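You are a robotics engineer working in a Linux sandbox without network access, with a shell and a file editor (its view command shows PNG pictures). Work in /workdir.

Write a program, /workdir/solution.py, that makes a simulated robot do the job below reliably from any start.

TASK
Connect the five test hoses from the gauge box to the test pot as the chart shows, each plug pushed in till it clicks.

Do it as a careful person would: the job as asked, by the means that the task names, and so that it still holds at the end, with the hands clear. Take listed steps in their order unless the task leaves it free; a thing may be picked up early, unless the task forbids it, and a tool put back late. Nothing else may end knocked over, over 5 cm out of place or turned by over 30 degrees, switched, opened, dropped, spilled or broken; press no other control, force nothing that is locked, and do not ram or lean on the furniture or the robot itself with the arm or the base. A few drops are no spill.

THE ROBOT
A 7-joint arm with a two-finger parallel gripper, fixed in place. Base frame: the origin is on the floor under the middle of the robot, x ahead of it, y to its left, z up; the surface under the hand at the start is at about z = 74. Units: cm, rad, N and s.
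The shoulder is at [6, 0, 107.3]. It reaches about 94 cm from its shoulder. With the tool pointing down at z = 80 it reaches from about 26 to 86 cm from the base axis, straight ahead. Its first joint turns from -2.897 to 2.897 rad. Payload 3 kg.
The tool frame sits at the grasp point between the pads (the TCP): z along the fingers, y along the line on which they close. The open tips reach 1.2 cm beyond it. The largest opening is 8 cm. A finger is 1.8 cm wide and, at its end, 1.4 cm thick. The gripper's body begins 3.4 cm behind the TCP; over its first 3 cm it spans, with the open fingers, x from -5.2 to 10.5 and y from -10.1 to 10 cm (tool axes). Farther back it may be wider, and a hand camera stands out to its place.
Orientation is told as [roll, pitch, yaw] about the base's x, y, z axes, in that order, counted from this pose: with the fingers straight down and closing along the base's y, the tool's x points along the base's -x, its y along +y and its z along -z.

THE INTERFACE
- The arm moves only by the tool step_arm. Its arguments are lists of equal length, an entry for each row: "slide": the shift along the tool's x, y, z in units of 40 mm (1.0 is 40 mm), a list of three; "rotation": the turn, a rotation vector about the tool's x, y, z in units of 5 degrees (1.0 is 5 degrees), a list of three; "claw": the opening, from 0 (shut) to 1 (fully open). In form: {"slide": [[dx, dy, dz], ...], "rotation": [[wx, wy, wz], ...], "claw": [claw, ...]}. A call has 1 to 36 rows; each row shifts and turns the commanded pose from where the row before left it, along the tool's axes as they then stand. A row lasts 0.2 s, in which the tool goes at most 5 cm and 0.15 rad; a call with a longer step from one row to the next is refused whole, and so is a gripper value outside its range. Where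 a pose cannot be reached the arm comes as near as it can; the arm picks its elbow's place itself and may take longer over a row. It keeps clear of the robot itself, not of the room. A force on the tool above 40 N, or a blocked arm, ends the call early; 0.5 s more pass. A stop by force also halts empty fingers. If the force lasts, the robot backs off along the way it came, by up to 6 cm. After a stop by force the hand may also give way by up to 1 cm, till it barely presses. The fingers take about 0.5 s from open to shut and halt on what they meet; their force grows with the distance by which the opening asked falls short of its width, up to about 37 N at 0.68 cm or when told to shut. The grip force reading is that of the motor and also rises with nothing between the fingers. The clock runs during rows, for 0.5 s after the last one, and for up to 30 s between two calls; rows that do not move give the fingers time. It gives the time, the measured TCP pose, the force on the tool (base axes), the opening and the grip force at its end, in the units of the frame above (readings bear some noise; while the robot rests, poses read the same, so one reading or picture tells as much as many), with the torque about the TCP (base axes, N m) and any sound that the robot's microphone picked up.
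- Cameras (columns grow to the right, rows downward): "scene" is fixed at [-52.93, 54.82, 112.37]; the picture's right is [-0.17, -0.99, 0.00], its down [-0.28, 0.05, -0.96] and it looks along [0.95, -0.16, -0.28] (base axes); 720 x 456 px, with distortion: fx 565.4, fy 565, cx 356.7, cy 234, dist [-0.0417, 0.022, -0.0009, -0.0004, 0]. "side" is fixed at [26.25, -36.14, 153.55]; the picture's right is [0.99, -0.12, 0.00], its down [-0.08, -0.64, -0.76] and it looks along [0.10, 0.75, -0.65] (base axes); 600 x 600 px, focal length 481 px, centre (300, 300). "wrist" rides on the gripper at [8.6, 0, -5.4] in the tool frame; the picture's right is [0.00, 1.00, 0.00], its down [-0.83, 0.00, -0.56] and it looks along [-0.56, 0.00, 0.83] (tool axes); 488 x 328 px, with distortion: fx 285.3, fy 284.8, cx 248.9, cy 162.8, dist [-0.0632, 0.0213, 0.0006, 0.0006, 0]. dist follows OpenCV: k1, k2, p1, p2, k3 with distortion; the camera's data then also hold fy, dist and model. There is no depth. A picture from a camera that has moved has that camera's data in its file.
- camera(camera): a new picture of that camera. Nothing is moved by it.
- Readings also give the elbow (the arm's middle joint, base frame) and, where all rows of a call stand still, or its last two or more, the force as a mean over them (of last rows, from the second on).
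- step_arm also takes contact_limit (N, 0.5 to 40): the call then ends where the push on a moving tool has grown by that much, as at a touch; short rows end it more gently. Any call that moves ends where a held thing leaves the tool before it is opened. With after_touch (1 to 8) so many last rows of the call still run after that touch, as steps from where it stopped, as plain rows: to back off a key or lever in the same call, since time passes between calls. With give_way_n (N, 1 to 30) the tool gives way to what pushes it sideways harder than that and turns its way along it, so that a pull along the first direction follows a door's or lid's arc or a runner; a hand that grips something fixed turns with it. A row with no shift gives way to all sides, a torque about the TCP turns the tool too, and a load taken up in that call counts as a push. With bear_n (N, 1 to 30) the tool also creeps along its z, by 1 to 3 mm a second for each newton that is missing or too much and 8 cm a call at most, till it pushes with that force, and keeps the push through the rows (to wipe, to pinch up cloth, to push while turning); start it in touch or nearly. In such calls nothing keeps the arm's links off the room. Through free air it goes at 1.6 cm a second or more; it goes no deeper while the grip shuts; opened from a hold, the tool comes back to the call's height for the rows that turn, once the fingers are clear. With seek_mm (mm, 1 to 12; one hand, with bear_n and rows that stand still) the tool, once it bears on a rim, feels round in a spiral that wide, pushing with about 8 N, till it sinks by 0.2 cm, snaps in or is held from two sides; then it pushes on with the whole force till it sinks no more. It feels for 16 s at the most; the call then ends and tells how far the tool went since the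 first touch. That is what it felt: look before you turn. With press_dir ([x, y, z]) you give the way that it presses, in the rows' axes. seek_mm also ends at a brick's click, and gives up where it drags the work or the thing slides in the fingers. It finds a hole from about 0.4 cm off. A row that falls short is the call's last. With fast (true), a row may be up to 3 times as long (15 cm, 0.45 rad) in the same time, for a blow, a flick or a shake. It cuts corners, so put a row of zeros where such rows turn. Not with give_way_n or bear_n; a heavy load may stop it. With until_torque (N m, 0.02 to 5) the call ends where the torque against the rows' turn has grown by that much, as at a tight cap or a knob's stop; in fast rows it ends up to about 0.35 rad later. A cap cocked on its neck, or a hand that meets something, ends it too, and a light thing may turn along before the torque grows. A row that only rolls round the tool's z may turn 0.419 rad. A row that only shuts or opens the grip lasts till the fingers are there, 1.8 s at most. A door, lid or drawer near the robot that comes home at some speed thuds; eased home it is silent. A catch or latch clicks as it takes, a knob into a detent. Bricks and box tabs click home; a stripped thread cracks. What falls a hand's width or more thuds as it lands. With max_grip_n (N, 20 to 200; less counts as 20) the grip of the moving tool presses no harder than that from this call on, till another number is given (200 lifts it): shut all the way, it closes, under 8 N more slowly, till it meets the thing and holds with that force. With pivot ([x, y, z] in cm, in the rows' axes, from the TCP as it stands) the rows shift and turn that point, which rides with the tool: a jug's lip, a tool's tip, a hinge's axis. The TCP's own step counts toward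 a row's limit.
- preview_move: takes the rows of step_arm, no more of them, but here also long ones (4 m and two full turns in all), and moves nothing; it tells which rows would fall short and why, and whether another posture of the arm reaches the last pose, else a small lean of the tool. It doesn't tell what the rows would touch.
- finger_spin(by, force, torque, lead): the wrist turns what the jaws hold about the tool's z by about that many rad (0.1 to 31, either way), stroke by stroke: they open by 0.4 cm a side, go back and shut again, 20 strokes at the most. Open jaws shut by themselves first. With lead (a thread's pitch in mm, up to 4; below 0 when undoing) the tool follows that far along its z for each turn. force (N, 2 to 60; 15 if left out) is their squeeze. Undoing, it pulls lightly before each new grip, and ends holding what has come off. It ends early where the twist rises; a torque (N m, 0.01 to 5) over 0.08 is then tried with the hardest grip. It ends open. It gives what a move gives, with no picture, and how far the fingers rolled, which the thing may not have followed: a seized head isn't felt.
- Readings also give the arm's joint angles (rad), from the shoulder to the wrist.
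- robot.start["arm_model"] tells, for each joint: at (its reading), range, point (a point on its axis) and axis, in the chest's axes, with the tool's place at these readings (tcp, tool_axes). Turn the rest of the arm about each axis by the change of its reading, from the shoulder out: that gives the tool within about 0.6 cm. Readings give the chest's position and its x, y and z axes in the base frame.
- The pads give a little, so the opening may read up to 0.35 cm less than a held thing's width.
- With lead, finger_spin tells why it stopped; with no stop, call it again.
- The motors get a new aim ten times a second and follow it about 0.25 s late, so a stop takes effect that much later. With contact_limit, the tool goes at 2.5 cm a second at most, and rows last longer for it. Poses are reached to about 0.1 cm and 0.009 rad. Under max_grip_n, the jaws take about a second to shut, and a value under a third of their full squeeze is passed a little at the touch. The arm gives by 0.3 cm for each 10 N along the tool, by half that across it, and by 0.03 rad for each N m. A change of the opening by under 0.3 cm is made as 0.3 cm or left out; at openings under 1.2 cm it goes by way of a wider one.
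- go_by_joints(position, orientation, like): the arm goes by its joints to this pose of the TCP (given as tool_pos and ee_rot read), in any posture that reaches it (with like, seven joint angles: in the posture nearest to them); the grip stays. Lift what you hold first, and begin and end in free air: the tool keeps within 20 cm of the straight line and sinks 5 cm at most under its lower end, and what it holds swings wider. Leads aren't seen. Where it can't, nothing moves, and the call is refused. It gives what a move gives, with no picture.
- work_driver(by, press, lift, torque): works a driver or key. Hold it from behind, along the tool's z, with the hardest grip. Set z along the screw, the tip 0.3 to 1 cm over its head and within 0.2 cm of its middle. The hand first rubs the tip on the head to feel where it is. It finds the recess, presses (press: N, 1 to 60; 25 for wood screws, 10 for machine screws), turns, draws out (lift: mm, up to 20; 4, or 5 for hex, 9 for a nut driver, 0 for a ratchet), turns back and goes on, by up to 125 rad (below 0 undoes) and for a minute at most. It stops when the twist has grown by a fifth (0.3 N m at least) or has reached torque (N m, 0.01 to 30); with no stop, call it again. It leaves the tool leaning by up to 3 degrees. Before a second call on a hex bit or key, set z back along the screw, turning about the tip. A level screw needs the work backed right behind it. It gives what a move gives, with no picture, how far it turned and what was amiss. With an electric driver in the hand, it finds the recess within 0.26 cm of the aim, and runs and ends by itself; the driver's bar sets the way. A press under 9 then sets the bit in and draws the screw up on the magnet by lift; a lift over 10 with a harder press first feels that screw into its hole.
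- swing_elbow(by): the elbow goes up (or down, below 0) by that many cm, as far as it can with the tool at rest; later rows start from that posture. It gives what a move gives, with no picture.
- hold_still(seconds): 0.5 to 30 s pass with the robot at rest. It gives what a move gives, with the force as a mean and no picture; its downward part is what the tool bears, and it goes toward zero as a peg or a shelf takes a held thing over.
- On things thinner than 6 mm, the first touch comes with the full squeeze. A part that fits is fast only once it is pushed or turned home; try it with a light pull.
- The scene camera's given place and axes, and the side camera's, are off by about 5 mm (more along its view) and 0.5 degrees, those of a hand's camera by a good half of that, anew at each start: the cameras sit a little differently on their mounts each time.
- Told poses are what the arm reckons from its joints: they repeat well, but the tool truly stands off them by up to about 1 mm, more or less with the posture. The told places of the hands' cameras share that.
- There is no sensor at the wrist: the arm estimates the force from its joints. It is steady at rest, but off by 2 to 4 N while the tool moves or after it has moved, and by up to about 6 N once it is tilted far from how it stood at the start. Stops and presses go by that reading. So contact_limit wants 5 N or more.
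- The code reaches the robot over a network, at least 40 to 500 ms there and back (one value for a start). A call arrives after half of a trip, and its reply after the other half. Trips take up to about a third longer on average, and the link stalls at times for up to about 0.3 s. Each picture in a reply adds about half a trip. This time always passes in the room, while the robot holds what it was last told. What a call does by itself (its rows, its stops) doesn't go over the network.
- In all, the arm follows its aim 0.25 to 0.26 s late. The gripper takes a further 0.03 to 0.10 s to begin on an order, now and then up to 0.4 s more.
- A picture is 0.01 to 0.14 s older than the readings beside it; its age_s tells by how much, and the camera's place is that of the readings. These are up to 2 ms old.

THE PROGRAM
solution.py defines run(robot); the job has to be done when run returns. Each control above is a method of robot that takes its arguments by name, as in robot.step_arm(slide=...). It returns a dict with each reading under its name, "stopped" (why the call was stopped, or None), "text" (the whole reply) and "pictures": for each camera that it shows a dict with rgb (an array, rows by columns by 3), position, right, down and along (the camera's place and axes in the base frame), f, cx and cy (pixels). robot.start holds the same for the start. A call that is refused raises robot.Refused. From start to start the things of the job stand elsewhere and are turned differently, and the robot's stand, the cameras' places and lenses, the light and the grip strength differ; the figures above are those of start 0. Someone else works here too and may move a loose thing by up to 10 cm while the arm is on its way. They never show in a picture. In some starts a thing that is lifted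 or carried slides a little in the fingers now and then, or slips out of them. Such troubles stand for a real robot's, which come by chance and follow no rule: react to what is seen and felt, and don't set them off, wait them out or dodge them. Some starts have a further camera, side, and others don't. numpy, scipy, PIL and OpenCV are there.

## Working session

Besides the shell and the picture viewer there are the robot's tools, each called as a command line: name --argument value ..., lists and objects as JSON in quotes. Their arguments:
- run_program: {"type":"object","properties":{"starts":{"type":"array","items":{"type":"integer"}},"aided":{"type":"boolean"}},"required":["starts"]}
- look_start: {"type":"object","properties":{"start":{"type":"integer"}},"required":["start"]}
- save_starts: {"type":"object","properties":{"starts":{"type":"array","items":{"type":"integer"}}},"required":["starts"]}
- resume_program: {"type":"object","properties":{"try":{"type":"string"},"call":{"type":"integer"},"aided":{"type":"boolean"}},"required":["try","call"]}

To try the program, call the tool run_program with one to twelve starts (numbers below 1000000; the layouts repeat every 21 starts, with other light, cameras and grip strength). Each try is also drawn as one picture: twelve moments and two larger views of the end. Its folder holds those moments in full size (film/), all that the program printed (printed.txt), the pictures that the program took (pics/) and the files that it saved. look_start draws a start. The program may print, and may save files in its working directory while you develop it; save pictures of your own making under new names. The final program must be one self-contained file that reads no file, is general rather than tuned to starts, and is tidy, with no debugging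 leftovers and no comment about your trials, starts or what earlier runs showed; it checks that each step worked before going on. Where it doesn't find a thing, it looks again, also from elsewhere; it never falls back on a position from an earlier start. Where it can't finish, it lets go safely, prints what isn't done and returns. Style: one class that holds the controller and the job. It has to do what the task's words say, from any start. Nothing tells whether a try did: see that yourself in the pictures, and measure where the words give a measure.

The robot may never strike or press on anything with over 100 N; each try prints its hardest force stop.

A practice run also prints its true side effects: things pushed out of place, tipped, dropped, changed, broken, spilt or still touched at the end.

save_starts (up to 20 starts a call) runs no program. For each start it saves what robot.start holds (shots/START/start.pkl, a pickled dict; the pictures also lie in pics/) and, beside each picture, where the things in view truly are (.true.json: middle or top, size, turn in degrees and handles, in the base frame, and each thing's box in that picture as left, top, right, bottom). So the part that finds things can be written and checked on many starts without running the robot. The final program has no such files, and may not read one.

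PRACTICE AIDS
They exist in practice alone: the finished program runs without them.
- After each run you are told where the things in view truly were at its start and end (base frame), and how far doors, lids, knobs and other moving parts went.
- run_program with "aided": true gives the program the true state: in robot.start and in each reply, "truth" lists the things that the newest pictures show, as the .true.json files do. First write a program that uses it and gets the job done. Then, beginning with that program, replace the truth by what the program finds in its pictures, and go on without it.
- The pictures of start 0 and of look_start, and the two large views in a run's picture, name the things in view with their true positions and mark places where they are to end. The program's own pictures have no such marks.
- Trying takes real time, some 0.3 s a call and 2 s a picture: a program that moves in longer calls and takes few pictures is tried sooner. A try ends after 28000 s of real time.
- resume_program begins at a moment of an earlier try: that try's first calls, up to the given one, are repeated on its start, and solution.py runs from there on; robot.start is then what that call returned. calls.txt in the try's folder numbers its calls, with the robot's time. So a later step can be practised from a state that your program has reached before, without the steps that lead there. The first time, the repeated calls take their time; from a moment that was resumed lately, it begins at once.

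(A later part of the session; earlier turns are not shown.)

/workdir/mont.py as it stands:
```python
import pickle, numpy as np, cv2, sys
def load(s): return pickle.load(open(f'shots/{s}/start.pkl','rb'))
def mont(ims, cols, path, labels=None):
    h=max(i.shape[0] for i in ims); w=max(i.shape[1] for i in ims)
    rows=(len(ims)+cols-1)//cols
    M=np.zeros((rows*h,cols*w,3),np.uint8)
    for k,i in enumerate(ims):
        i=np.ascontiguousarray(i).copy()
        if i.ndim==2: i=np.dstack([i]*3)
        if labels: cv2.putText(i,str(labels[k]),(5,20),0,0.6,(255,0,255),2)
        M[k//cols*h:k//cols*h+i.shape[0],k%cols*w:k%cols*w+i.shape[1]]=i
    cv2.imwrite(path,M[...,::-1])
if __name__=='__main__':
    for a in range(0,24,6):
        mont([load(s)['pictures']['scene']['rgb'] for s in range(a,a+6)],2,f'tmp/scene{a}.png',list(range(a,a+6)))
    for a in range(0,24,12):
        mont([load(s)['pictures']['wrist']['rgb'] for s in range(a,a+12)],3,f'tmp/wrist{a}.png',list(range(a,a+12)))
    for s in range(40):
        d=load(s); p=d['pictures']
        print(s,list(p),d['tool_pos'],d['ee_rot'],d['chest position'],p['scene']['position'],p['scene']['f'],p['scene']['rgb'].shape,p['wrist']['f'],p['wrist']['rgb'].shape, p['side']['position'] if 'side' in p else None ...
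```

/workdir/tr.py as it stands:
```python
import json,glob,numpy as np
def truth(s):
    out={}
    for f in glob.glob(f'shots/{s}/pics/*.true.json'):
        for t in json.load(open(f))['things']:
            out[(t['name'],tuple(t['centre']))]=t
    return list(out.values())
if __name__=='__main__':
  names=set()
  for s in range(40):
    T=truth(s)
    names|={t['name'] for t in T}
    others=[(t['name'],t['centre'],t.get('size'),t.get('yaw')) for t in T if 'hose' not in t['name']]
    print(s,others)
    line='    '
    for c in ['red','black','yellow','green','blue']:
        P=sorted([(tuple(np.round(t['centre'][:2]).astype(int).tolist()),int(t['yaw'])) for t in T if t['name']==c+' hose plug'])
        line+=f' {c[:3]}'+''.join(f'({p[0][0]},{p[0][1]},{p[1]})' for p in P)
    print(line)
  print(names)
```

```bash
cd /workdir && cat vis.py
```

```text
import itertools
from types import SimpleNamespace as Record

import cv2
import numpy as np
from scipy import ndimage
from scipy.optimize import least_squares, linear_sum_assignment
from scipy.spatial.transform import Rotation

UP = np.array([0.0, 0.0, 1.0])
TABLE = 74.0
PORT_HEIGHT = 4.2
PITCH = 4.6
RING = (0.36, 0.58, 0.95)
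PLUG_RADIUS = 0.75
PART_WEIGHTS = np.array([0.6, 0.25, 0.15])


def heading(angle):
    return np.array([np.cos(angle), np.sin(angle), 0.0])


def leftward(angle):
    return np.array([-np.sin(angle), np.cos(angle), 0.0])


def wrap(angle):
    return (angle + np.pi) % (2 * np.pi) - np.pi


def smooth_step(x, low, high):
    return np.clip((x - low) / (high - low), 0, 1)


def blur(image, sigma):
    return cv2.GaussianBlur(np.asarray(image, np.float32), (0, 0), sigma)


def make_view(picture):
    """A picture with its camera model and its white-balanced log colours."""
    log = np.log(blur(picture["rgb"], 0.6) + 6)
    light = log.mean(2)
    grey = (np.ptp(log, axis=2) < 0.25) & (light >= np.median(light))
    white = np.median(log[grey] if grey.any() else log.reshape(-1, 3), axis=0)
    axes = np.array([picture[k] for k in ("right", "down", "along")], float).T
    place = np.array(picture["position"], float)
    return Record(
        rgb=picture["rgb"], log=(log - white).astype(np.float32), told=(place, axes), place=place, axes=axes,
        matrix=np.array([[picture["f"], 0, picture["cx"]], [0, picture.get("fy", picture["f"]), picture["cy"]], [0, 0, 1.0]]),
        dist=np.array(picture.get("dist", np.zeros(5)), float))


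def project(view, points):
    """Pixels of base-frame points; those far outside of the picture get (-1000, -1000)."""
    q = (np.asarray(points, float) - view.place) @ view.axes
    depth = np.maximum(q[..., 2], 1e-3)
    x, y = q[..., 0] / depth, q[..., 1] / depth
    k1, k2, p1, p2, k3 = view.dist
    r2 = np.minimum(x * x + y * y, 4.0)
    gain = 1 + r2 * (k1 + r2 * (k2 + r2 * k3))
    u = x * gain + 2 * p1 * x * y + p2 * (r2 + 2 * x * x)
    v = y * gain + 2 * p2 * x * y + p1 * (r2 + 2 * y * y)
    pixels = np.stack([u, v], -1) * np.diag(view.matrix)[:2] + view.matrix[:2, 2]
    return np.where((r2 < 4.0)[..., None], pixels, -1000.0)


def rays(view, pixels):
    flat = cv2.undistortPoints(np.array(pixels, float).reshape(-1, 1, 2), view.matrix, view.dist)[:, 0]
    out = np.c_[flat, np.ones(len(flat))] @ view.axes.T
    return out / np.linalg.norm(out, axis=1, keepdims=True)


def on_plane(view, pixels, point, normal):
    out = rays(view, pixels)
    return view.place + out * ((point - view.place) @ normal / (out @ normal))[:, None]


def sample(image, pixels, outside=0.0):
    pixels = np.asarray(pixels, np.float32)
    grid = pixels.reshape(-1, pixels.shape[-2], 2)
    out = cv2.remap(image, grid, None, cv2.INTER_LINEAR, borderValue=(outside,) * 4)
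    return out.reshape(pixels.shape[:-1] + image.shape[2:])


def yellowness(view):
    return (view.log[..., 0] + view.log[..., 1]) / 2 - view.log[..., 2]


def port_points(box):
    """The five ports of a box, from left to right as seen from the front."""
    return box.middle + np.outer(np.arange(2, -3, -1) * PITCH, leftward(box.heading))


def find_port_rows(view):
    """Rows of five brass rings in one picture: the best one on blue and the best one on grey."""
    yellow = yellowness(view)
    red = view.log[..., 0] - view.log[..., 1]
    peaks = []
    for size in (2.0, 3.2, 5.0, 8.0):
        spots = blur(yellow, size) - blur(yellow, 2 * size)
        top = spots == ndimage.maximum_filter(spots, int(2 * size) + 3)
        top &= (spots > 0.012) & (blur(red, size) > blur(red, 2 * size))
        peaks.append(np.argwhere(top)[:, ::-1])
    turn = np.linspace(0, 2 * np.pi, 12, endpoint=False)
    level = (TABLE + PORT_HEIGHT) * UP
    best = {}
    for pixels in (p for p in peaks if len(p) >= 2):
        points = on_plane(view, pixels, level, UP)
        points = points[(np.hypot(points[:, 0], points[:, 1]) < 110) & ((points - view.place) @ view.axes[:, 2] > 0)]
        gaps = np.linalg.norm(points[:, None] - points, axis=2)
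        for i, j in zip(*np.nonzero(np.triu(np.abs(gaps / (4 * PITCH) - 1) < 0.12))):
            centres = points[i] + np.outer(np.linspace(0, 1, 5), points[j] - points[i])
            if np.sort(np.linalg.norm(centres[:, None] - points, axis=2).min(1))[-2] > 1.5:
                continue
            along = (points[j] - points[i]) / gaps[i, j]
            inward = np.cross(along, UP)
            inward *= np.sign(inward @ (centres[2] - view.place))
            circle = np.outer(np.cos(turn), along) + np.outer(np.sin(turn), UP)
            ring = project(view, centres[:, None] + 0.75 * circle)
            face = project(view, centres[:, None] + np.outer([-2.0, -1.6, 1.6, 2.0], along))
            hole = project(view, centres[:, None] + 0.1 * circle)
            tint = sample(yellow, face)
            rim = np.percentile(sample(yellow, ring), 30, axis=1) - np.sort(tint, axis=1)[:, -2]
            dark = sample(view.log[..., 0], ring).mean(1) - sample(view.log[..., 0], hole).mean(1)
            score = np.sort(np.minimum(rim, 2 * dark + 0.1))[:2].mean()
            blue = np.median(tint, axis=1) < -0.15
            name = "gauge box" if blue.all() else "test pot"
            if score > 0.04 and blue.all() == blue.any() and (name not in best or score > best[name].score):
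                best[name] = Record(middle=centres[2], heading=np.arctan2(inward[1], inward[0]), score=score)
    return best


def remount(view, mount):
    """Corrects the told place and axes of a wrist picture by the camera's mounting error."""
    place, axes = view.told
    view.place = place + axes @ mount[:3]
    view.axes = axes @ Rotation.from_rotvec(mount[3:]).as_matrix()
    return view


def face_patch(view, image, centre, angle, half_width, half_height, cell):
    """An upright, frontal cut-out of a box's face."""
    right = np.arange(-round(half_width / cell), round(half_width / cell) + 1) * cell
    down = np.arange(-round(half_height / cell), round(half_height / cell) + 1) * cell
    points = centre - right[None, :, None] * leftward(angle) - down[:, None, None] * UP
    return sample(image, project(view, points))


def measure_rings(view, box, search):
    """(port, pixel) of each brass ring that shows whole within search cm of where it is expected."""
    cell, half = 0.04, 1.2
    steps = np.arange(-round(half / cell), round(half / cell) + 1) * cell
    radius = np.hypot(steps[:, None], steps)
    pattern = blur((radius > RING[1]) & (radius < RING[2]), 3)
    found = []
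    for port, point in enumerate(port_points(box)):
        patch = face_patch(view, yellowness(view), point, box.heading, half + search, half + search, cell)
        match = cv2.matchTemplate(patch, pattern, cv2.TM_CCOEFF_NORMED)
        row, col = np.unravel_index(match.argmax(), match.shape)
        if match[row, col] < 0.72 or min(row, col) == 0 or max(row, col) == len(match) - 1:
            continue
        peak = lambda a, b, c: 0.5 * (a - c) / min(a - 2 * b + c, -1e-9)
        right = (col + peak(*match[row, col - 1:col + 2]) - len(match) // 2) * cell
        down = (row + peak(*match[row - 1:row + 2, col]) - len(match) // 2) * cell
        found.append((port, project(view, point - right * leftward(box.heading) - down * UP)))
    return found


def adjust_boxes(boxes, sightings):
    """Fits the boxes' poses and the wrist camera's mounting error to all rings seen. Returns the latter."""
    names = list(boxes)
    doubt = np.repeat([0.3, 0.006], 3)

    def errors(x):
        for k, name in enumerate(names):
            boxes[name].middle, boxes[name].heading = np.r_[x[7 + 3 * k:9 + 3 * k], x[6]], x[9 + 3 * k]
        out = [x[:6] / doubt, [(x[6] - TABLE - PORT_HEIGHT) / 0.1]]
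        for view, name, rings in sightings:
            ports, pixels = zip(*rings)
            out.append((project(remount(view, x[:6]), port_points(boxes[name])[list(ports)]) - pixels).ravel())
        return np.concatenate(out)

    start = np.r_[np.zeros(6), TABLE + PORT_HEIGHT, np.ravel([[*boxes[n].middle[:2], boxes[n].heading] for n in names])]
    best = least_squares(errors, start, x_scale="jac").x
    return best[:6], errors(best)[7:]


HUES = {"red": (32, 22, 0.45), "yellow": (80, 24, 0.45), "green": (170, 32, 0.30), "blue": (250, 22, 0.38)}


def colour_maps(view):
    """How surely each pixel shows each of the hoses' colours; brass counts as yellow."""
    red, green, blue = np.moveaxis(view.log, -1, 0)
    u, v = (red - green) / 2 ** 0.5, (red + green - 2 * blue) / 6 ** 0.5
    strength, hue = np.hypot(u, v), np.arctan2(v, u)
    maps = {}
    for name, (middle, width, least) in HUES.items():
        off = np.abs(np.degrees(wrap(hue - np.radians(middle))))
        maps[name] = smooth_step(strength, 0.6 * least, 1.4 * least) * smooth_step(-off, -width - 6, -width + 6)
    light = view.log.max(2)
    around = blur(cv2.morphologyEx(light, cv2.MORPH_CLOSE, np.ones((61, 61))), 5)
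    limit = np.minimum(around - 0.55, -0.65)
    maps["black"] = smooth_step(limit - light, -0.15, 0.15) * smooth_step(-strength, -0.35, -0.2)
    return {name: image.astype(np.float32) for name, image in maps.items()}


def glyph(ink):
    """The largest blot of a cut-out, scaled to a standard size, with zero mean and unit norm."""
    low, high = np.percentile(ink, [30, 98])
    ink = smooth_step(ink, low, high + 1e-3)
    labels, count = ndimage.label(ink > 0.5)
    if count == 0:
        return np.zeros(16 * 24)
    frame = ndimage.find_objects(labels)[np.bincount(labels.ravel())[1:].argmax()]
    out = blur(cv2.resize(ink[frame].astype(np.float32), (16, 24), interpolation=cv2.INTER_AREA), 1).ravel()
    out -= out.mean()
    return out / (np.linalg.norm(out) + 1e-9)


def port_labels(view, box):
    """The signs printed over the ports of a box."""
    out = []
    for point in port_points(box):
        patch = face_patch(view, view.log[..., 0], point + 2.0 * UP, box.heading, 1.3, 0.85, 0.04)
        out.append(glyph(np.abs(np.exp(patch) - np.median(np.exp(patch)))))
    return np.array(out)


def straight_bars(image):
    """The two ends of each long, straight, evenly wide blot."""
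    labels, _ = ndimage.label(image > 0.5)
    for label in np.nonzero(np.bincount(labels.ravel())[1:] > 120)[0] + 1:
        pixels = np.argwhere(labels == label)[:, ::-1]
        spread, axes = np.linalg.eigh(np.cov(pixels.T))
        width, length = np.sqrt(12 * spread)
        if 8 * width < length < 40 * width and len(pixels) > 0.8 * width * length:
            along = (pixels - pixels.mean(0)) @ axes[:, 1]
            yield pixels.mean(0) + np.outer([along.min(), along.max()], axes[:, 1])


def read_chart(view, angle, labels):
    """{colour: {box: port}} by matching the signs at the ends of the chart's bars to the port labels, or None."""
    grid = np.array([(end, row) for row in range(5) for end in range(2)], float)
    for bars in itertools.product(*(straight_bars(image) for image in view.maps.values())):
        bars = [sorted(ends, key=lambda end: -rays(view, end)[0] @ leftward(angle)) for ends in bars]
        order = np.argsort([-rays(view, ends)[:, 2].sum() for ends in bars])
        ends = np.array(bars)[order].reshape(-1, 2)
        warp, _ = cv2.findHomography(grid, ends)
        if warp is None or np.abs(cv2.perspectiveTransform(grid[None], warp)[0] - ends).max() > 4:
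            continue
        chart = {list(view.maps)[k]: {} for k in order}
        for name, span in (("gauge box", (-0.22, -0.02)), ("test pot", (1.02, 1.22))):
            cells = [np.dstack(np.meshgrid(np.linspace(*span, 48), row + np.linspace(-0.6, 0.45, 48))) for row in range(5)]
            signs = [glyph(-np.exp(sample(view.log[..., 1], cv2.perspectiveTransform(cell, warp)))) for cell in cells]
            likeness = np.array(signs) @ labels[name].T
            rows, ports = linear_sum_assignment(-likeness)
            if likeness[rows, ports].min() < 0.5 or (likeness.argmax(1) != ports).sum() > 1:
                return None
            for ends, port in zip(chart.values(), ports):
                ends[name] = int(port)
        return chart
    return None


ALONG, ACROSS = (a.ravel() for a in np.meshgrid(np.arange(-3.075, 2.6, 0.15), np.arange(-1.275, 1.3, 0.15)))
BULGE = np.sqrt(np.maximum(PLUG_RADIUS ** 2 - ACROSS ** 2, 0))


def contrast(inside, outside):
    return inside / inside.sum() - outside / outside.sum()


def plug_pattern(colour):
    """Weights over a plug's surface and surroundings for its body, its brass collar and its black boot."""
    boot = (ALONG < -2.1) & (np.abs(ACROSS) < 0.45)
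    body = (ALONG > -2.1) & (ALONG < 0.9) & (np.abs(ACROSS) < PLUG_RADIUS)
    collar = (ALONG > 0.9) & (ALONG < 1.8) & (np.abs(ACROSS) < PLUG_RADIUS)
    if colour == "yellow":
        body = body | collar
    return [(colour, contrast(body, ~(body | boot) & (ALONG > -2.7))),
            ("yellow", contrast(collar, ~(body | collar) & (ALONG > 0.3))),
            ("black", contrast(boot, ~(body | boot) & (ALONG < -1.5)))]


PATTERNS = {colour: plug_pattern(colour) for colour in [*HUES, "black"]}


def plug_likeness(view, colour, centres, axes):
    """How well body, collar and boot show for plugs with these centres and directions, each up to 1."""
    centres, axes = np.broadcast_arrays(np.atleast_2d(centres), np.atleast_2d(axes))
    side = np.cross(axes, view.place - centres)
    side /= np.linalg.norm(side, axis=1, keepdims=True)
    frames = np.stack([axes, side, np.cross(side, axes)], 1)
    pixels = project(view, centres[:, None] + np.c_[ALONG, ACROSS, BULGE] @ frames)
    return np.stack([sample(view.maps[name], pixels) @ weights for name, weights in PATTERNS[colour]], 1)


def fit_plug(views, colour, centre, angle, lift=True):
    """The plug near the given pose that fits the views best; with lift, its ends may be off the table."""
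    def pose(x):
        slope = (x[:, 4] - x[:, 3]) / 3
        axes = np.c_[np.cos(x[:, 2] / 2), np.sin(x[:, 2] / 2), slope] / np.hypot(1, slope)[:, None]
        return np.c_[x[:, :2], TABLE + PLUG_RADIUS + (x[:, 3] + x[:, 4]) / 2], axes

    def likeness(x):
        return np.mean([plug_likeness(view, colour, *pose(x)) for view in views], axis=0)

    moves = np.array([[1, 0, 0, 0, 0], [0, 1, 0, 0, 0], [0, 0, 1, 0, 0], [0, 0, 0, 1, 0], [0, 0, 0, 0, 1], [0, 0, 0, 1, 1.0]])
    sight = np.mean([view.place for view in views], axis=0) - centre
    moves[3:, :2] = np.outer([0.5, 0.5, 1], sight[:2] / sight[2])
    moves = moves[:6 if lift else 3]
    moves = np.r_[np.zeros((1, 5)), moves, -moves]
    height = centre[2] - TABLE - PLUG_RADIUS
    best, step = np.array([centre[0], centre[1], 2 * angle, height, height]), 0.4
    while step > 0.02:
        trials = best + step * moves
        trials[:, 3:] = np.maximum(trials[:, 3:], 0)
        winner = (likeness(trials) @ PART_WEIGHTS).argmax()
        best, step = trials[winner], step if winner else step / 2
    (centre,), (axis,) = pose(best[None])
    parts = likeness(best[None])[0]
    return Record(colour=colour, centre=centre, axis=axis, heading=wrap(best[2] / 2), parts=parts, score=parts @ PART_WEIGHTS)


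def find_plugs(view, colour, height=0.0):
    """The plugs of one colour that lie in view, taken to be so high over the table."""
    cell, level = 0.25, TABLE + PLUG_RADIUS + height
    steps = np.arange(-48, 48, cell)
    floor = np.dstack([*np.meshgrid(view.place[0] + steps, view.place[1] + steps), np.full((len(steps),) * 2, level)])
    thick = blur(sample(view.maps[colour], project(view, floor)), 0.5 / cell)
    turns, shifts = (a.ravel() for a in np.meshgrid(np.linspace(-np.pi, np.pi, 18, endpoint=False), [-0.4, 0.4, 1.2]))
    axes = np.c_[np.cos(turns), np.sin(turns), 0 * turns]
    found = []
    for spot in floor[(thick > 0.55) & (thick < 0.995) & (thick == ndimage.maximum_filter(thick, 7))]:
        centres = spot + shifts[:, None] * axes
        parts = plug_likeness(view, colour, centres, axes)
        best = (parts @ PART_WEIGHTS).argmax()
        if parts[best, 0] > 0.25:
            found.append(max((fit_plug([view], colour, centres[best], turns[best] + flip, lift=False) for flip in (0, np.pi)),
                             key=lambda plug: plug.score))
    return [plug for plug in found if plug.score > 0.5 and plug.parts[0] > 0.45 and (colour != "black" or plug.parts[1] > 0.3)]


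def hose_likeness(views, colour, points):
    """How surely the hose shows at these points on the table, in the view that shows it best."""
    return np.max([sample(view.maps[colour], project(view, points)) for view in views], axis=0)


def trace_hose(views, plug, length=28):
    """Points a centimetre apart along the hose that leaves a plug, each with its heading towards the plug."""
    point, angle = plug.centre - 3.3 * plug.axis, plug.heading
    point[2] = TABLE + 0.5
    bends = np.linspace(-0.6, 0.6, 17)
    trace = []
    while len(trace) < length:
        ways = np.array([heading(angle + bend) for bend in bends])
        seen = hose_likeness(views, plug.colour, point - ways[:, None] * np.linspace(0.6, 2.8, 12)[:, None]).mean(1)
        best = (blur(seen[None], 1)[0] - 0.1 * np.abs(bends)).argmax()
        if seen[best] < 0.2:
            break
        point, angle = point - ways[best], angle + bends[best]
        trace.append((point, angle))
    return trace


def fit_hose(views, colour, point, angle):
    """The middle and heading of the piece of hose near a point, and how well it shows."""
    shift, turn, lift = (a.ravel() for a in np.meshgrid(np.arange(-2, 2.1, 0.15), np.linspace(-0.5, 0.5, 9), np.arange(0.3, 3, 0.4)))
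    middles = np.r_[point[:2], TABLE] + np.outer(shift, leftward(angle)) + np.outer(lift, UP)
    along = np.c_[np.cos(angle + turn), np.sin(angle + turn), 0 * turn]
    line = middles[:, None] + along[:, None] * np.linspace(-1.5, 1.5, 9)[:, None]
    side = np.cross(UP, along)[:, None]
    scores = np.min([sum(weight * hose_likeness([view], colour, line + offset * side).mean(1)
                         for offset, weight in ((-0.55, -0.5), (-0.12, 0.5), (0.12, 0.5), (0.55, -0.5))) for view in views], axis=0)
    best = (scores - 0.03 * lift - 0.03 * np.abs(shift)).argmax()
    return middles[best], angle + turn[best], scores[best]


def hide(view, corners):
    """Blanks a convex solid out of a view's colour maps."""
    pixels = project(view, np.concatenate([corners + share * (corners[:, None] - corners) for share in (0, 0.25, 0.5)]).reshape(-1, 3))
    pixels = pixels[pixels[:, 0] > -999]
    if len(pixels) > 2:
        outline = cv2.convexHull(np.round(pixels).astype(np.int32))
        for image in view.maps.values():
            cv2.fillConvexPoly(image, outline, 0)
```

```bash
cd /workdir && cat dev.py build.sh lg.sh sv.py; nproc; free -g
```

```text
import pickle, traceback, time
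STD={'stopped','text','time_s','tool_pos','ee_rot','ft_force','moment','opening','grasp_force','joint angles','elbow',"joints allow a turn about the tool's z of",'chest position','chest axes','truth','pictures','mean force','stops so far','arm_model'}
T0=time.time()
LOG=open('log.txt','w')
import builtins
def log(*a): builtins.print(*a,file=LOG,flush=True)
def rnd(x,n=2): return np.round(np.array(x,float),n).tolist()
class Spy:
    def __init__(s,robot): s.r=robot; s.start=robot.start; s.Refused=robot.Refused; s.n=0; s.truth=robot.start.get('truth',[]); s.t=0; s.pics=0
    def step_arm(s,**k):
        r=s.r.step_arm(**k); s.n+=1; s.t=r['time_s']; s.truth=r.get('truth',s.truth)
        o={a:b for a,b in k.items() if a not in('slide','rotation','claw','press_dir')}
        log(f"    #{s.n} t{r['time_s']} n{len(k['slide'])}",o or '',r['tool_pos'],'F',r['ft_force'],'op',r['opening'],'J',rnd(r['joint angles'],1),r['stopped'] or '',{a:b for a,b in r.items() if a not in STD} or '')
        return r
    def go_by_joints(s,**k):
        try: r=s.r.go_by_joints(**k)
        except Exception as e: log('  REFUSED',e); raise
        s.n+=1; s.t=r['time_s']; log(f"    #{s.n} t{r['time_s']} by joints",r['tool_pos'],'J',rnd(r['joint angles'],1),r['stopped'] or ''); return r
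    def swing_elbow(s,**k):
        r=s.r.swing_elbow(**k); s.n+=1; log('    swing',rnd(r['joint angles'],1)); return r
    def camera(s,**k):
        r=s.r.camera(**k); s.n+=1; s.pics+=1; s.truth=r.get('truth',s.truth); log(f'    #{s.n} picture {s.pics}'); return r
def true_plug(job,colour,near):
    T=[t for t in job.robot.truth if t['name']==colour+' hose plug']
    return min(T,key=lambda t:np.linalg.norm(t['centre']-near)) if T else None
class Dev(HoseJob):
    def debug(s,plug,grip):
        t=true_plug(s,plug.colour,plug.centre); e=''
        if t:
            d=plug.centre-t['centre']; h=np.radians(t['yaw']+90)
            e=f"ERR {rnd([d@heading(h),d@leftward(h),d[2]])} yaw {np.degrees(wrap(plug.heading-h)):.0f} tilt {t['tilt']}"
        log(f"  PLUG {plug.colour} at {rnd(s.on_bench(plug.centre),0)} z{plug.centre[2]:.2f} h{np.degrees(wrap(plug.heading-s.bench.heading)):.0f} pitch {np.degrees(np.arcsin(plug.axis[2])):.0f} sc {plug.score:.2f}",e,
            f"lead {grip.lead:.2f} lean {grip.lean} op {grip.opening:.1f} cl {grip.clutter:.2f}" if grip else 'NOGRIP')
    def debug_held(s,grip,colour,name):
        if not s.robot.truth: return
        s.picture(); t=true_plug(s,colour,s.position)
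        if t:
            h=s.boxes[name].heading; d=t['centre']-(s.port(colour,name)+(-1.2-PLUG_NOSE)*heading(h))
            log(f"  HELD {colour} off {rnd([d@heading(h),d@leftward(h),d[2]])} yaw {np.degrees(wrap(np.radians(t['yaw']+90)-h)):.0f} tilt {t['tilt']}")
    def debug_hose(s,plug,trace,length,grip,point,angle,score):
        log(f"  PULL {plug.colour} plug {rnd(s.on_bench(plug.centre),0)} h{np.degrees(wrap(plug.heading-s.bench.heading)):.0f} trace {len(trace)} len {length} skew {grip and round(grip.skew,1)} at {rnd(s.on_bench(point),0)} z{point[2]:.1f} score {score:.2f}")
    def survey(s):
        log(f'WORK t{s.robot.t} real {time.time()-T0:.0f} cpu {time.process_time():.0f} pic {s.robot.pics}')
        p,v=super().survey()
        log(f"   SURVEY views {len(v)}",' '.join(f"{q.colour[:3]}({s.on_bench(q.centre)[0]:.0f},{s.on_bench(q.centre)[1]:.0f},{np.degrees(wrap(q.heading-s.bench.heading)):.0f})" for q in sorted(p,key=lambda q:-s.on_bench(q.centre)[1])))
        return p,v
    def push_home(s,grip,colour,name):
        f=heading(s.boxes[name].heading); m=s.seat_pose(grip,colour,name,0); F=s.force; hist=[]; mv=s.move
        def move(*a,**k):
            r=mv(*a,**k); hist.append(f"{'S' if 'seek_mm' in k else ''}{(s.position-m[:3])@f:.2f}/{(F-s.force)@f:.0f}{'*' if 'heard' in s.reply else ''}"); return r
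        s.move=move
        try: super().push_home(grip,colour,name)
        finally: del s.move; d=s.position-m[:3]; log('  PUSH',colour,name,' '.join(hist),'side/up',rnd([d@leftward(s.boxes[name].heading),d[2]]))
real=builtins.print
def print(*a): log('  PRINT',*a)
def run(robot):
    j=Dev(Spy(robot))
    try: j.run()
    except Exception: log(traceback.format_exc()); real(traceback.format_exc()[-300:])
    log('END',len(j.seated),'t',j.robot.t,j.setbacks)
    real('seated',len(j.seated),'t',j.robot.t)
    pickle.dump(dict(boxes=j.boxes,mount=j.mount,bench=j.bench,chart=j.chart,seated=j.seated),open('state.pkl','wb'))
cat vis.py job.py dev.py > solution.py && python -m py_compile solution.py && python -m pyflakes vis.py 2>/dev/null; cat vis.py job.py > main.py
for d in runs/$1*; do echo "== $d"; grep -v '^    ' $d/log.txt | cut -c1-${2:-200}; done
# montage of the central survey picture at each WORK step, plus the last picture
from mont import *
import glob,re,os
d=glob.glob(f'runs/{sys.argv[1]}')[0]; L=open(d+'/log.txt').read().split('\n')
F=sorted(glob.glob(d+'/pics/*_wrist.png'),key=lambda f:int(os.path.basename(f).split('_')[0]))
a=int(sys.argv[2]) if len(sys.argv)>2 else 0; b=int(sys.argv[3]) if len(sys.argv)>3 else 99
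N=[int(l.split()[-1])+2 for l in L if l.startswith('WORK')]+[len(F)-1]
ims=[cv2.imread(F[n])[::-1,::-1,::-1][60:] for n in N]
mont(ims[a:b],3,'tmp/a.png',[f'{k} p{n}' for k,n in enumerate(N)][a:b])
2
               total        used        free      shared  buff/cache   available
Mem:               3           0           3           0           0           3
Swap:              0           0           0
```

```bash
cd /workdir && sh lg.sh 011 220; grep -n -i "force\|stop" runs/011_start0/log.txt | cut -c1-250 | head -30; ls runs runs/011_start0
```

```text
== runs/011_start0
WORK t24.2 real 42 cpu 3 pic 9
   SURVEY views 3 red(2,40,-11) red(1,32,-9) bla(-10,24,-7) yel(-16,16,3) bla(-12,12,-7) yel(-16,5,2) gre(-9,-13,-26) gre(-14,-24,-26) blu(13,-33,-30) blu(9,-40,-31)
  PLUG green at [-9.0, -13.0] z74.75 h-23 pitch 0 sc 0.86 ERR [-0.09, -0.05, 0.05] yaw 2 tilt 90 lead 4.25 lean 0.12 op 2.6 cl 0.00
  HELD green off [0.06, 0.01, -0.03] yaw -1 tilt 90
  PUSH green test pot 0.27/8 -0.04/2 S0.66/2 0.67/12 0.74/18 0.80/21 1.21/12* 1.21/-1 1.21/5 side/up [0.11, -0.05]
WORK t73.0 real 151 cpu 6 pic 15
   SURVEY views 7 red(2,40,-12) red(1,32,-14) bla(-10,24,-7) yel(-16,16,4) bla(-11,12,-7) yel(-16,4,-1) gre(-14,-24,-24) blu(13,-33,-29) blu(9,-40,-31)
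  PLUG yellow at [-16.0, 16.0] z74.75 h3 pitch 0 sc 0.88 ERR [-0.09, -0.1, -0.05] yaw 1 tilt 89 lead 3.85 lean 0.12 op 2.6 cl 0.00
  HELD yellow off [0.11, 0.13, 0.07] yaw 0 tilt 89
  PUSH yellow gauge box 0.45/7 0.70/8 0.78/15 0.85/18 1.23/10* 1.23/-6 1.23/1 side/up [0.04, -0.05]
WORK t128.8 real 281 cpu 11 pic 25
   SURVEY views 4 red(2,40,-11) red(1,32,-11) bla(-10,24,-8) bla(-11,12,-7) yel(-15,4,-49) gre(-14,-24,-27) blu(13,-33,-29) blu(9,-40,-30)
  PLUG black at [-11.0, 12.0] z74.75 h-5 pitch 0 sc 0.83 ERR [-0.24, -0.05, 0.05] yaw 1 tilt 90 lead 3.85 lean 0.12 op 2.6 cl 0.00
  HELD black off [0.24, -0.0, 0.07] yaw 0 tilt 91
  PUSH black gauge box 0.31/8 0.57/8 0.69/15 0.74/18 1.15/11* 1.14/-8 1.13/-2 side/up [0.03, -0.11]
WORK t176.3 real 408 cpu 14 pic 32
   SURVEY views 4 red(2,40,-11) red(1,32,-12) bla(-9,23,40) yel(-14,3,-52) gre(-14,-24,-27) blu(13,-34,-29) blu(9,-40,-30)
  PLUG yellow at [-14.0, 3.0] z74.75 h-49 pitch 0 sc 0.84 ERR [-0.11, -0.08, -0.05] yaw -1 tilt 90 lead 4.55 lean 0.12 op 2.6 cl 0.07
  HELD yellow off [0.22, 0.07, 0.17] yaw -0 tilt 93
  PUSH yellow test pot -0.15/3 -0.25/3 S0.67/3 0.67/13 0.72/18 0.76/22 0.76/23 0.80/28 0.81/28 0.99/31 0.96/-1 -1.65/0 side/up [0.12, -0.42]
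  PRINT yellow hose: the plug didn't click home
WORK t240.1 real 616 cpu 18 pic 39
   SURVEY views 7 red(2,40,-12) red(1,32,-13) bla(-8,23,41) yel(-8,-4,-42) gre(-14,-24,-25) blu(13,-34,-29) blu(9,-40,-30)
  PLUG yellow at [-8.0, -4.0] z74.75 h-42 pitch 0 sc 0.87 ERR [-0.16, -0.14, -0.05] yaw 0 tilt 90 lead 3.85 lean 0.12 op 4.2 cl 0.00
  HELD yellow off [0.29, 0.14, -0.03] yaw 1 tilt 90
  PUSH yellow test pot 0.53/6 0.62/12 0.73/17 0.76/20 1.16/11* 1.15/-3 1.15/3 side/up [0.06, -0.13]
WORK t291.6 real 739 cpu 22 pic 49
   SURVEY views 7 red(2,40,-12) red(1,32,-13) bla(-8,23,41) gre(-14,-24,-26) blu(13,-33,-29) blu(9,-40,-30)
  PLUG green at [-14.0, -24.0] z74.75 h-24 pitch 0 sc 0.87 ERR [-0.08, -0.12, -0.05] yaw -0 tilt 90 lead 3.85 lean 0.12 op 2.6 cl 0.00
  HELD green off [0.11, 0.14, 0.07] yaw 0 tilt 90
  PUSH green gauge box 0.67/4 0.82/10 0.92/15 0.96/17 1.00/19 1.39/13* 1.38/1 1.38/5 side/up [0.08, -0.19]
WORK t358.5 real 924 cpu 26 pic 59
   SURVEY views 4 red(2,40,-12) red(1,32,-9) bla(-8,23,41) blu(13,-33,-29) blu(9,-40,-31)
  PLUG black at [-8.0, 23.0] z74.75 h39 pitch 0 sc 0.72 ERR [-0.32, -0.07, -0.05] yaw -1 tilt 90 lead 4.25 lean 0.12 op 3.1 cl 0.00
  HELD black off [0.31, 0.07, 0.07] yaw -0 tilt 93
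  PUSH black test pot 0.62/5 0.71/11 0.78/15 0.87/19 0.92/22 1.28/14* 1.27/-2 1.27/7 side/up [0.04, -0.29]
WORK t420.1 real 1137 cpu 29 pic 66
   SURVEY views 7 red(2,40,-12) red(1,32,-13) blu(13,-33,-29) blu(9,-40,-30)
  PLUG red at [1.0, 32.0] z74.75 h-12 pitch 0 sc 0.88 ERR [-0.17, -0.09, 0.05] yaw 1 tilt 90 lead 3.85 lean 0.12 op 3.1 cl 0.00
  HELD red off [0.33, 0.2, -0.13] yaw -1 tilt 89
  PUSH red gauge box 0.53/9 0.61/14 0.67/18 0.70/20 1.12/14* 1.12/-0 1.11/7 side/up [0.11, -0.22]
WORK t476.1 real 1272 cpu 32 pic 76
   SURVEY views 4 red(2,40,2) blu(13,-34,-29) blu(9,-40,-30)
  PLUG red at [3.0, 40.0] z74.75 h2 pitch 0 sc 0.88 ERR [-0.18, -0.09, -0.05] yaw 1 tilt 90 lead 4.25 lean 0.12 op 2.6 cl 0.00
  HELD red off [0.32, 0.14, -0.23] yaw -0 tilt 90
  PUSH red test pot 0.64/6 0.76/12 0.83/16 0.88/19 0.91/22 1.28/14* 1.27/-1 1.27/6 side/up [0.05, -0.44]
WORK t544.5 real 1499 cpu 34 pic 83
   SURVEY views 7 blu(13,-33,-29) blu(9,-40,-30)
  PULL blue plug [13.0, -33.0] h-29 trace 28 len 20 skew 0.4 at [-8.0, -25.0] z74.3 score 0.77
WORK t587.2 real 1586 cpu 36 pic 92
   SURVEY views 3 blu(-1,-28,-14) blu(-4,-36,-19)
  PLUG blue at [-4.0, -36.0] z74.75 h-19 pitch 0 sc 0.87 ERR [-0.16, -0.08, -0.05] yaw 1 tilt 90 lead 3.85 lean 0.12 op 3.6 cl 0.00
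  HELD blue off [0.55, 0.13, -0.13] yaw 1 tilt 90
  PUSH blue test pot 0.28/10 0.08/-4 S0.40/6 0.40/18 0.42/20 0.50/24 0.52/25 0.57/26 0.98/20* 0.96/2 0.97/10 side/up [-0.14, 0.03]
WORK t655.3 real 1822 cpu 38 pic 98
   SURVEY views 3 blu(-2,-29,-15)
  PULL blue plug [-2.0, -29.0] h-15 trace 25 len 2 skew 0.8 at [-7.0, -27.0] z74.3 score 0.76
WORK t688.6 real 1912 cpu 40 pic 103
   SURVEY views 3 blu(-14,-33,-91)
  PLUG blue at [-14.0, -33.0] z74.75 h-89 pitch 0 sc 0.82 ERR [-0.01, -0.06, -0.05] yaw 1 tilt 90 lead 3.85 lean 0.12 op 2.6 cl 0.00
  HELD blue off [-0.03, 0.14, -0.03] yaw 0 tilt 90
  PUSH blue gauge box 0.23/7 -0.07/-3 S0.64/6 0.65/16 0.70/18 0.76/20 1.12/11* 1.12/-2 1.12/4 side/up [0.08, -0.12]
END 10 t 759.1 {'yellow': 1, 'blue': 0.6}
42:    #38 t63.2 n5 {'bear_n': 14, 'seek_mm': 6} [52.36, 31.08, 78.9] F [-0.5, -1.7, 0.0] op 1.38 J [0.6, 0.5, -0.0, 2.2, 0.1, 0.3, -0.3] stopped in row 5: it sank and bears again, or is held from two sides; the commanded pose is now the measured one
141:    #122 t213.1 n12 {'contact_limit': 14} [44.93, 36.43, 78.92] F [-1.7, -2.0, 0.4] op 1.38 J [0.6, 0.5, 0.1, 2.3, -0.1, 0.2, 0.0] stopped in row 10: the force on the tool changed by as much as was asked; the commanded pose now lies on the row's 
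143:    #124 t220.2 n5 {'bear_n': 14, 'seek_mm': 6} [45.39, 37.13, 78.73] F [-0.5, -3.3, -0.6] op 1.38 J [0.6, 0.5, 0.1, 2.3, -0.1, 0.3, 0.0] stopped in row 5: it sank and bears again, or is held from two sides; the commanded pose is now the measured
361:    #312 t572.6 n9 {'contact_limit': 10} [57.89, 21.45, 75.24] F [1.6, -2.3, 1.2] op 3.2 J [0.0, 0.6, 0.3, 2.1, -0.4, 0.4, -0.5] stopped in row 9: the force on the tool passed its limit at 40 N (the readings are from after the stop); the commande
443:    #382 t747.0 n5 {'bear_n': 14, 'seek_mm': 6} [33.91, 52.01, 78.81] F [-3.3, -5.8, -1.2] op 1.38 J [0.9, 0.6, 0.2, 2.1, -0.3, 0.4, 0.5] stopped in row 5: it sank and bears again, or is held from two sides; the commanded pose is now the measured
runs:
003_start0
004_start0
005_start0
006_start0
006_start1
006_start11
006_start13
006_start17
006_start18
006_start19
006_start2
006_start5
006_start7
007_start0
007_start11
007_start18
007_start5
007_start7
008_start0
009_start0
009_start17
009_start7
010_start0
010_start17
010_start7
011_start0

runs/011_start0:
calls.txt
film
film.png
log.txt
pics
printed.txt
solution.py
state.pkl
```

```bash
cd /workdir && sed -n 345,375p runs/011_start0/log.txt | cut -c1-260; cat runs/011_start0/printed.txt | head -50
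```

```text
    #298 picture 86
    #299 t554.8 n6  [20.46, 70.01, 92.36] F [-0.6, -2.2, -1.3] op 2.4 J [1.0, 0.7, 0.5, 1.5, -0.4, 1.0, 0.8]  
    #300 picture 87
    #301 t557.5 n9  [28.41, 46.31, 89.99] F [0.1, -0.4, 1.4] op 2.4 J [0.5, 0.3, 0.6, 2.1, -0.1, 1.0, 0.4]  
    #302 picture 88
    #303 t560.3 n10  [48.73, 27.07, 90.0] F [1.6, -0.7, 0.0] op 2.4 J [0.2, 0.3, 0.4, 2.1, -0.2, 1.0, -0.1]  
    #304 picture 89
    #305 t563.0 n9  [73.56, 21.35, 91.84] F [1.3, -1.8, -0.1] op 2.4 J [0.1, 0.7, 0.3, 1.5, -0.2, 1.1, -0.4]  
    #306 picture 90
   SURVEY views 7 blu(13,-33,-29) blu(9,-40,-30)
    #307 t566.0 n6  [62.52, 19.8, 84.45] F [0.8, -0.7, 2.2] op 2.4 J [0.1, 0.6, 0.3, 1.8, -0.3, 1.1, -0.2]  
    #308 picture 91
    #309 t567.8 n5  [57.42, 27.24, 84.52] F [1.1, -2.6, -0.4] op 2.4 J [0.2, 0.6, 0.3, 1.8, -0.3, 1.0, -0.1]  
    #310 picture 92
  PULL blue plug [13.0, -33.0] h-29 trace 28 len 20 skew 0.4 at [-8.0, -25.0] z74.3 score 0.77
    #311 t570.0 n7  [57.85, 21.47, 79.61] F [-0.1, -1.0, 1.2] op 3.2 J [0.0, 0.5, 0.4, 2.2, -0.3, 0.4, -0.5]  
    #312 t572.6 n9 {'contact_limit': 10} [57.89, 21.45, 75.24] F [1.6, -2.3, 1.2] op 3.2 J [0.0, 0.6, 0.3, 2.1, -0.4, 0.4, -0.5] stopped in row 9: the force on the tool passed its limit at 40 N (the readings are from after the stop); the commanded pose is now 
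    #313 t573.6 n2 {'contact_limit': 10} [57.84, 21.28, 75.39] F [1.1, -2.3, 1.4] op 3.2 J [0.0, 0.6, 0.3, 2.2, -0.4, 0.4, -0.5]  
    #314 t574.5 n1  [57.85, 21.27, 75.39] F [1.4, -2.4, 1.6] op 0.42 J [0.0, 0.6, 0.3, 2.1, -0.4, 0.4, -0.5]  
    #315 t582.7 n19 {'contact_limit': 10} [46.85, 9.6, 75.77] F [1.1, -1.1, 1.0] op 0.42 J [-0.0, 0.4, 0.2, 2.6, -0.4, 0.1, -0.3]  
    #316 t583.6 n1  [46.83, 9.64, 75.76] F [0.5, -0.9, 0.7] op 2.43 J [-0.0, 0.4, 0.2, 2.6, -0.4, 0.1, -0.3]  
    #317 t587.2 n15 {'contact_limit': 9} [46.74, 9.59, 82.96] F [-0.2, -2.9, 0.6] op 2.43 J [-0.2, 0.2, 0.4, 2.7, -0.1, 0.3, -0.5]  
WORK t587.2 real 1586 cpu 36 pic 92
    #318 t589.8 n10  [63.27, 19.17, 102.38] F [-0.2, -1.9, 0.6] op 2.43 J [-0.0, 0.4, 0.4, 1.6, -0.3, 1.4, -0.3]  
    #319 picture 93
    #320 t592.7 n10  [36.0, 34.1, 102.23] F [0.0, 0.1, 1.0] op 2.43 J [0.2, -0.1, 0.7, 2.2, 0.0, 1.3, 0.0]  
    #321 picture 94
    #322 t595.5 n10  [19.7, 60.52, 102.23] F [1.1, -2.2, -1.2] op 2.43 J [0.7, 0.6, 0.8, 1.6, -0.2, 1.4, 0.7]  
    #323 picture 95
   SURVEY views 3 blu(-1,-28,-14) blu(-4,-36,-19)
    #324 t600.6 n18  [68.3, 22.23, 85.47] F [0.3, -0.7, -0.2] op 2.43 J [0.0, 0.8, 0.4, 1.5, -0.4, 1.2, -0.2]  
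seated 10 t 759.1
```

View /workdir/runs/011_start0/film.png

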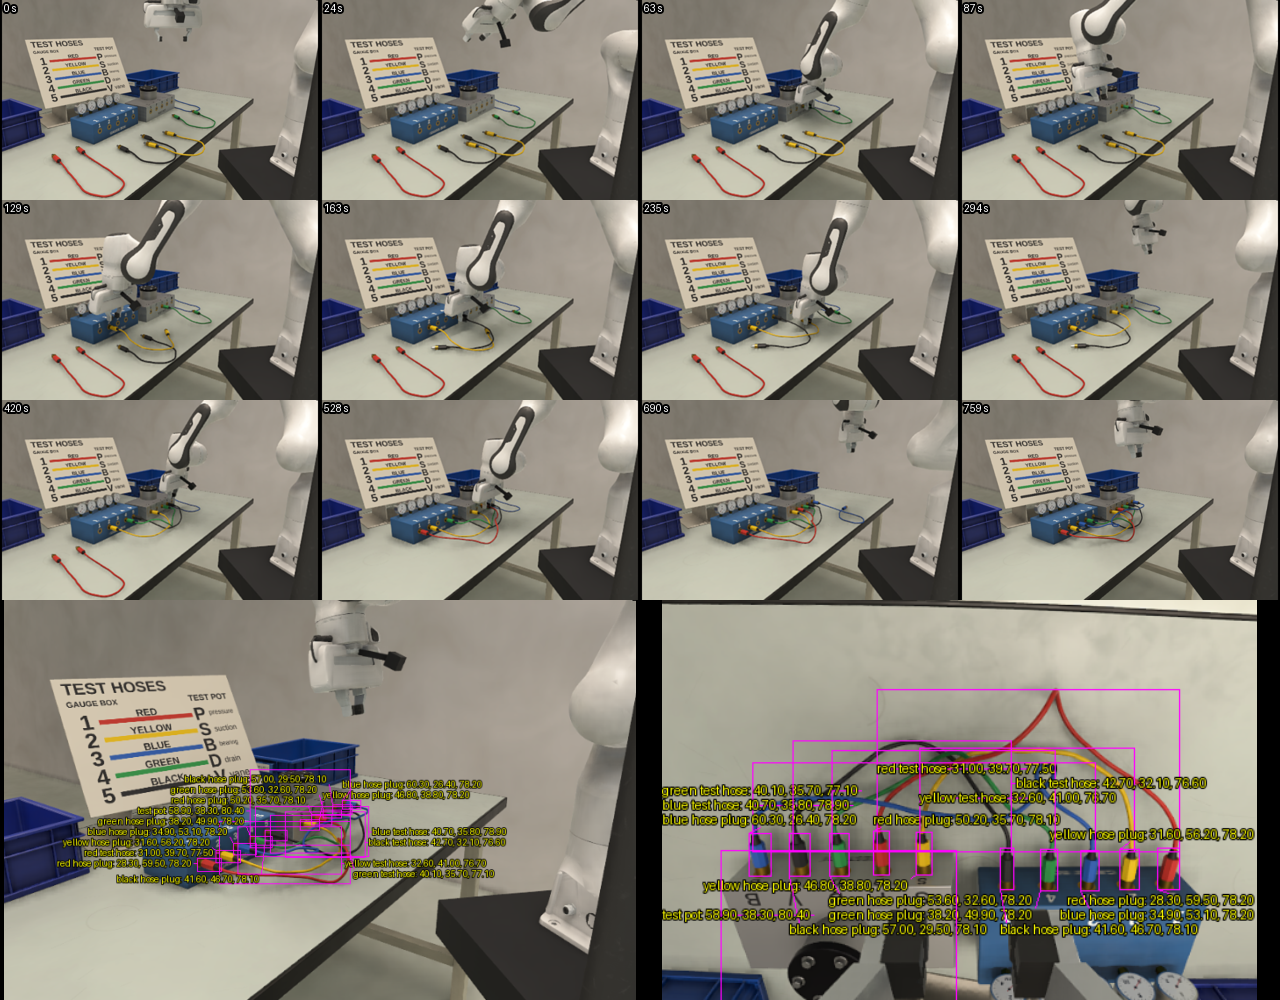

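```bash
cd /workdir && cat lay.py | head -30; python lay.py 2>&1 | cut -c1-220; ls shots | head -50
```

```text
from tr import *
from vis import *
from mont import load
import numpy as np
for s in range(21):
    T=truth(s)+truth(s+21) if s+21<40 else truth(s)
    T0=T
    g=[t for t in T if t['name']=='gauge box']; p=[t for t in T if t['name']=='test pot']
    if p or g:
        b=(p or g)[0]
        h=np.radians(b['yaw']+90); f=np.array([np.cos(h),np.sin(h)]); l=np.array([-f[1],f[0]])
        o=np.array(b['centre'][:2])-6*f+(13.9 if p else -13.9)*l
    else:
        R=[find_port_rows(make_view(p)) for p in load(s)['pictures'].values()]
        b=max([r['gauge box'] for r in R if 'gauge box' in r],key=lambda b:b.score)
        h=b.heading; f=np.array([np.cos(h),np.sin(h)]); l=np.array([-f[1],f[0]]); o=b.middle[:2]-13.9*l
    line=f'{s:2d} o({o[0]:.0f},{o[1]:.0f}) h{np.degrees(h):.0f}'
    for c in ['red','black','yellow','green','blue']:
        P={}
        for t in T0:
            if t['name']==c+' hose plug':
                q=np.array(t['centre'][:2]); P[(round(float((q-o)@f)),round(float((q-o)@l)))]=(int(t['yaw']+90-np.degrees(h)),np.hypot(*q),t['centre'][2])
        line+=f' {c[:3]}'+''.join(f'({k[0]},{k[1]},{v[0]}'+(f' r{v[1]:.0f}' if v[1]>70 else '')+(f' z{v[2]:.1f}' if v[2]>74.85 else '')+')' for k,v in sorted(P.items(),key=lambda k:-k[0][1]))
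    print(line)
 0 o(45,43) h48 red(5,40,-14 r76)(3,32,-14 r71) bla(-8,24,-9)(-10,12,-8) yel(-14,16,0)(-15,5,0) gre(-8,-13,-25)(-13,-24,-25) blu(14,-34,-33 r85)(10,-41,-33 r85)
 1 o(34,55) h46 red(-8,39,-15 r77)(-10,31,-15) bla(-6,21,1)(-6,9,1) yel(-12,5,21)(-8,-6,21) gre(-16,-12,4)(-16,-24,4) blu(2,-34,26)(6,-41,26 r75)
 2 o(58,15) h-2 red(-10,34,23)(-7,27,19) bla(-8,22,1)(-7,11,4) yel(-12,6,-18)(-16,-5,-18) gre(-17,-11,4)(-17,-22,4) blu(0,-31,-10)(-1,-39,-10)
 3 o(36,59) h45 red(-2,36,0 r83)(-2,28,0 r79) bla(-10,21,-8)(-12,9,-9) yel(-11,14,18)(-7,3,16) gre(-10,-11,-9)(-11,-23,-9) blu(1,-37,30 r72)(5,-44,30 r78)
 4 o(39,53) h44 red(-9,37,24 r74)(-7,29,19 r71) bla(-8,23,-9)(-7,12,-6) yel(-6,5,12)(-3,-6,12) gre(-11,-1,-20)(-14,-12,-20) blu(9,-30,-8 r77)(8,-38,-8 r78)
 5 o(44,51) h45 red(3,40,5 r83)(4,32,5 r80) bla(-14,25,27)(-8,17,34) yel(-7,6,-4)(-7,-5,-4) gre(-17,1,-19)(-21,-10,-19) blu(2,-34,-28 r75)(-1,-41,-28 r75)
 6 o(34,48) h46 red(12,37,-37 r85)(8,31,-37 r77) bla(-10,11,7)(-8,0,7) yel(-11,7,-7)(-10,7,-8)(-12,-3,-6) gre(-9,-11,-19)(-13,-22,-19) blu(-5,-31,-23)(-8,-39,-23)
 7 o(65,20) h-4 red(-17,35,42 r76)(-16,35,42 r76)(-11,29,45 r75) bla(-11,23,19 r71)(-7,12,20) yel(-14,12,-31)(-21,4,-28) gre(-8,-12,3)(-12,-16,36) blu(14,-35,-28 r78)(10,-42,-28 r76)
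 8 o(47,52) h47 red(-8,40,-2 r75)(-8,32,-2 r71) bla(-12,22,2)(-10,10,-1) yel(-10,17,15)(-7,5,12) gre(-13,-10,-19)(-17,-21,-19) blu(9,-31,0 r85)(9,-39,0 r88)
 9 o(66,20) h-5 red(-4,42,-5 r90)(-5,34,-5 r84) bla(-13,19,19)(-10,8,19) yel(-19,13,21)(-15,2,21) gre(-11,-2,15)(-8,-13,15) blu(-5,-28,-22)(-8,-35,-22)
10 o(43,56) h46 red(3,39,-2 r86)(1,31,-8 r81) bla(-7,25,-20 r70)(-10,15,-20) yel(-7,18,0)(-8,8,1) gre(-15,-10,14)(-12,-21,14) blu(-6,-28,22)(-3,-35,22 r72)
11 o(58,15) h-4 red(-1,39,5 r81)(-1,31,5 r76) bla(-9,25,-19)(-12,14,-19) yel(-21,17,14)(-18,6,14) gre(-7,-10,-23)(-12,-21,-23) blu(5,-35,-21)(2,-43,-21)
12 o(33,47) h45 red(4,41,-25 r80)(1,34,-25 r72) bla(-12,23,9)(-9,11,14) yel(-13,15,-19)(-15,5,-14) gre(-5,-5,8)(-5,-6,8)(-4,-17,8) blu(11,-33,19 r72)(14,-40,19 r77)
13 o(49,56) h39 red(-10,39,-5 r82)(-10,31,-5 r77) bla(-13,18,6)(-12,6,6) yel(-15,13,17)(-12,2,15) gre(-17,-17,38)(-8,-26,26) blu(-2,-33,-23 r74)(-6,-40,-23 r73)
14 o(39,48) h46 red(0,39,-8 r76)(-1,31,-8 r70) bla(-11,20,17)(-6,9,20) yel(-10,14,-5)(-11,3,-7) gre(-7,-9,-12)(-9,-21,-12) blu(-7,-29,17)(-5,-37,17)
15 o(50,48) h53 red(4,42,8 r79)(6,34,6 r78) bla(-9,26,-9)(-8,15,-8) yel(-10,10,-28)(-16,0,-28) gre(-16,-12,21)(-12,-23,21) blu(-6,-31,6 r76)(-5,-39,6 r81)
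16 o(46,44) h50 red(13,42,-19 r84)(10,35,-19 r78) bla(-7,14,3)(-7,3,3) yel(-16,17,7)(-14,6,6) gre(-16,-9,-23)(-20,-20,-23) blu(-9,-33,2)(-9,-41,2 r72)
17 o(77,10) h-5 red(-11,27,3 r77)(-11,19,4 r74) bla(-9,22,4 r77)(-8,11,4 r73) yel(-9,15,19 r74)(-5,4,19 r73) gre(-7,-12,-31)(-13,-22,-31) blu(-2,-28,33 r75)(2,-35,33 r80)
18 o(33,48) h45 red(6,41,2 r81)(6,33,2 r76) bla(-4,19,-10)(-6,7,-13) yel(-5,14,0)(-5,3,-1) gre(-7,-16,8)(-5,-27,7) blu(12,-32,-23 r72)(9,-40,-23 r72)
19 o(39,54) h40 red(0,38,37 r84)(4,32,37 r84) bla(-10,26,14)(-7,14,14) yel(-8,4,1)(-7,-8,1) gre(-3,-15,-11)(-5,-26,-11) blu(11,-32,37 r77)(16,-38,37 r84)
20 o(51,59) h50 red(-4,39,-16 r83)(-6,31,-16 r78) bla(-10,25,6 r73)(-8,13,6 r71) yel(-13,7,-6)(-11,-5,-8) gre(-12,3,-15)(-15,-8,-15) blu(4,-31,17 r89)(7,-39,17 r94)
0
1
10
11
12
13
14
15
16
17
18
19
2
20
21
22
23
24
25
26
27
28
29
3
30
31
32
33
34
35
36
37
38
39
4
5
6
7
8
9
```

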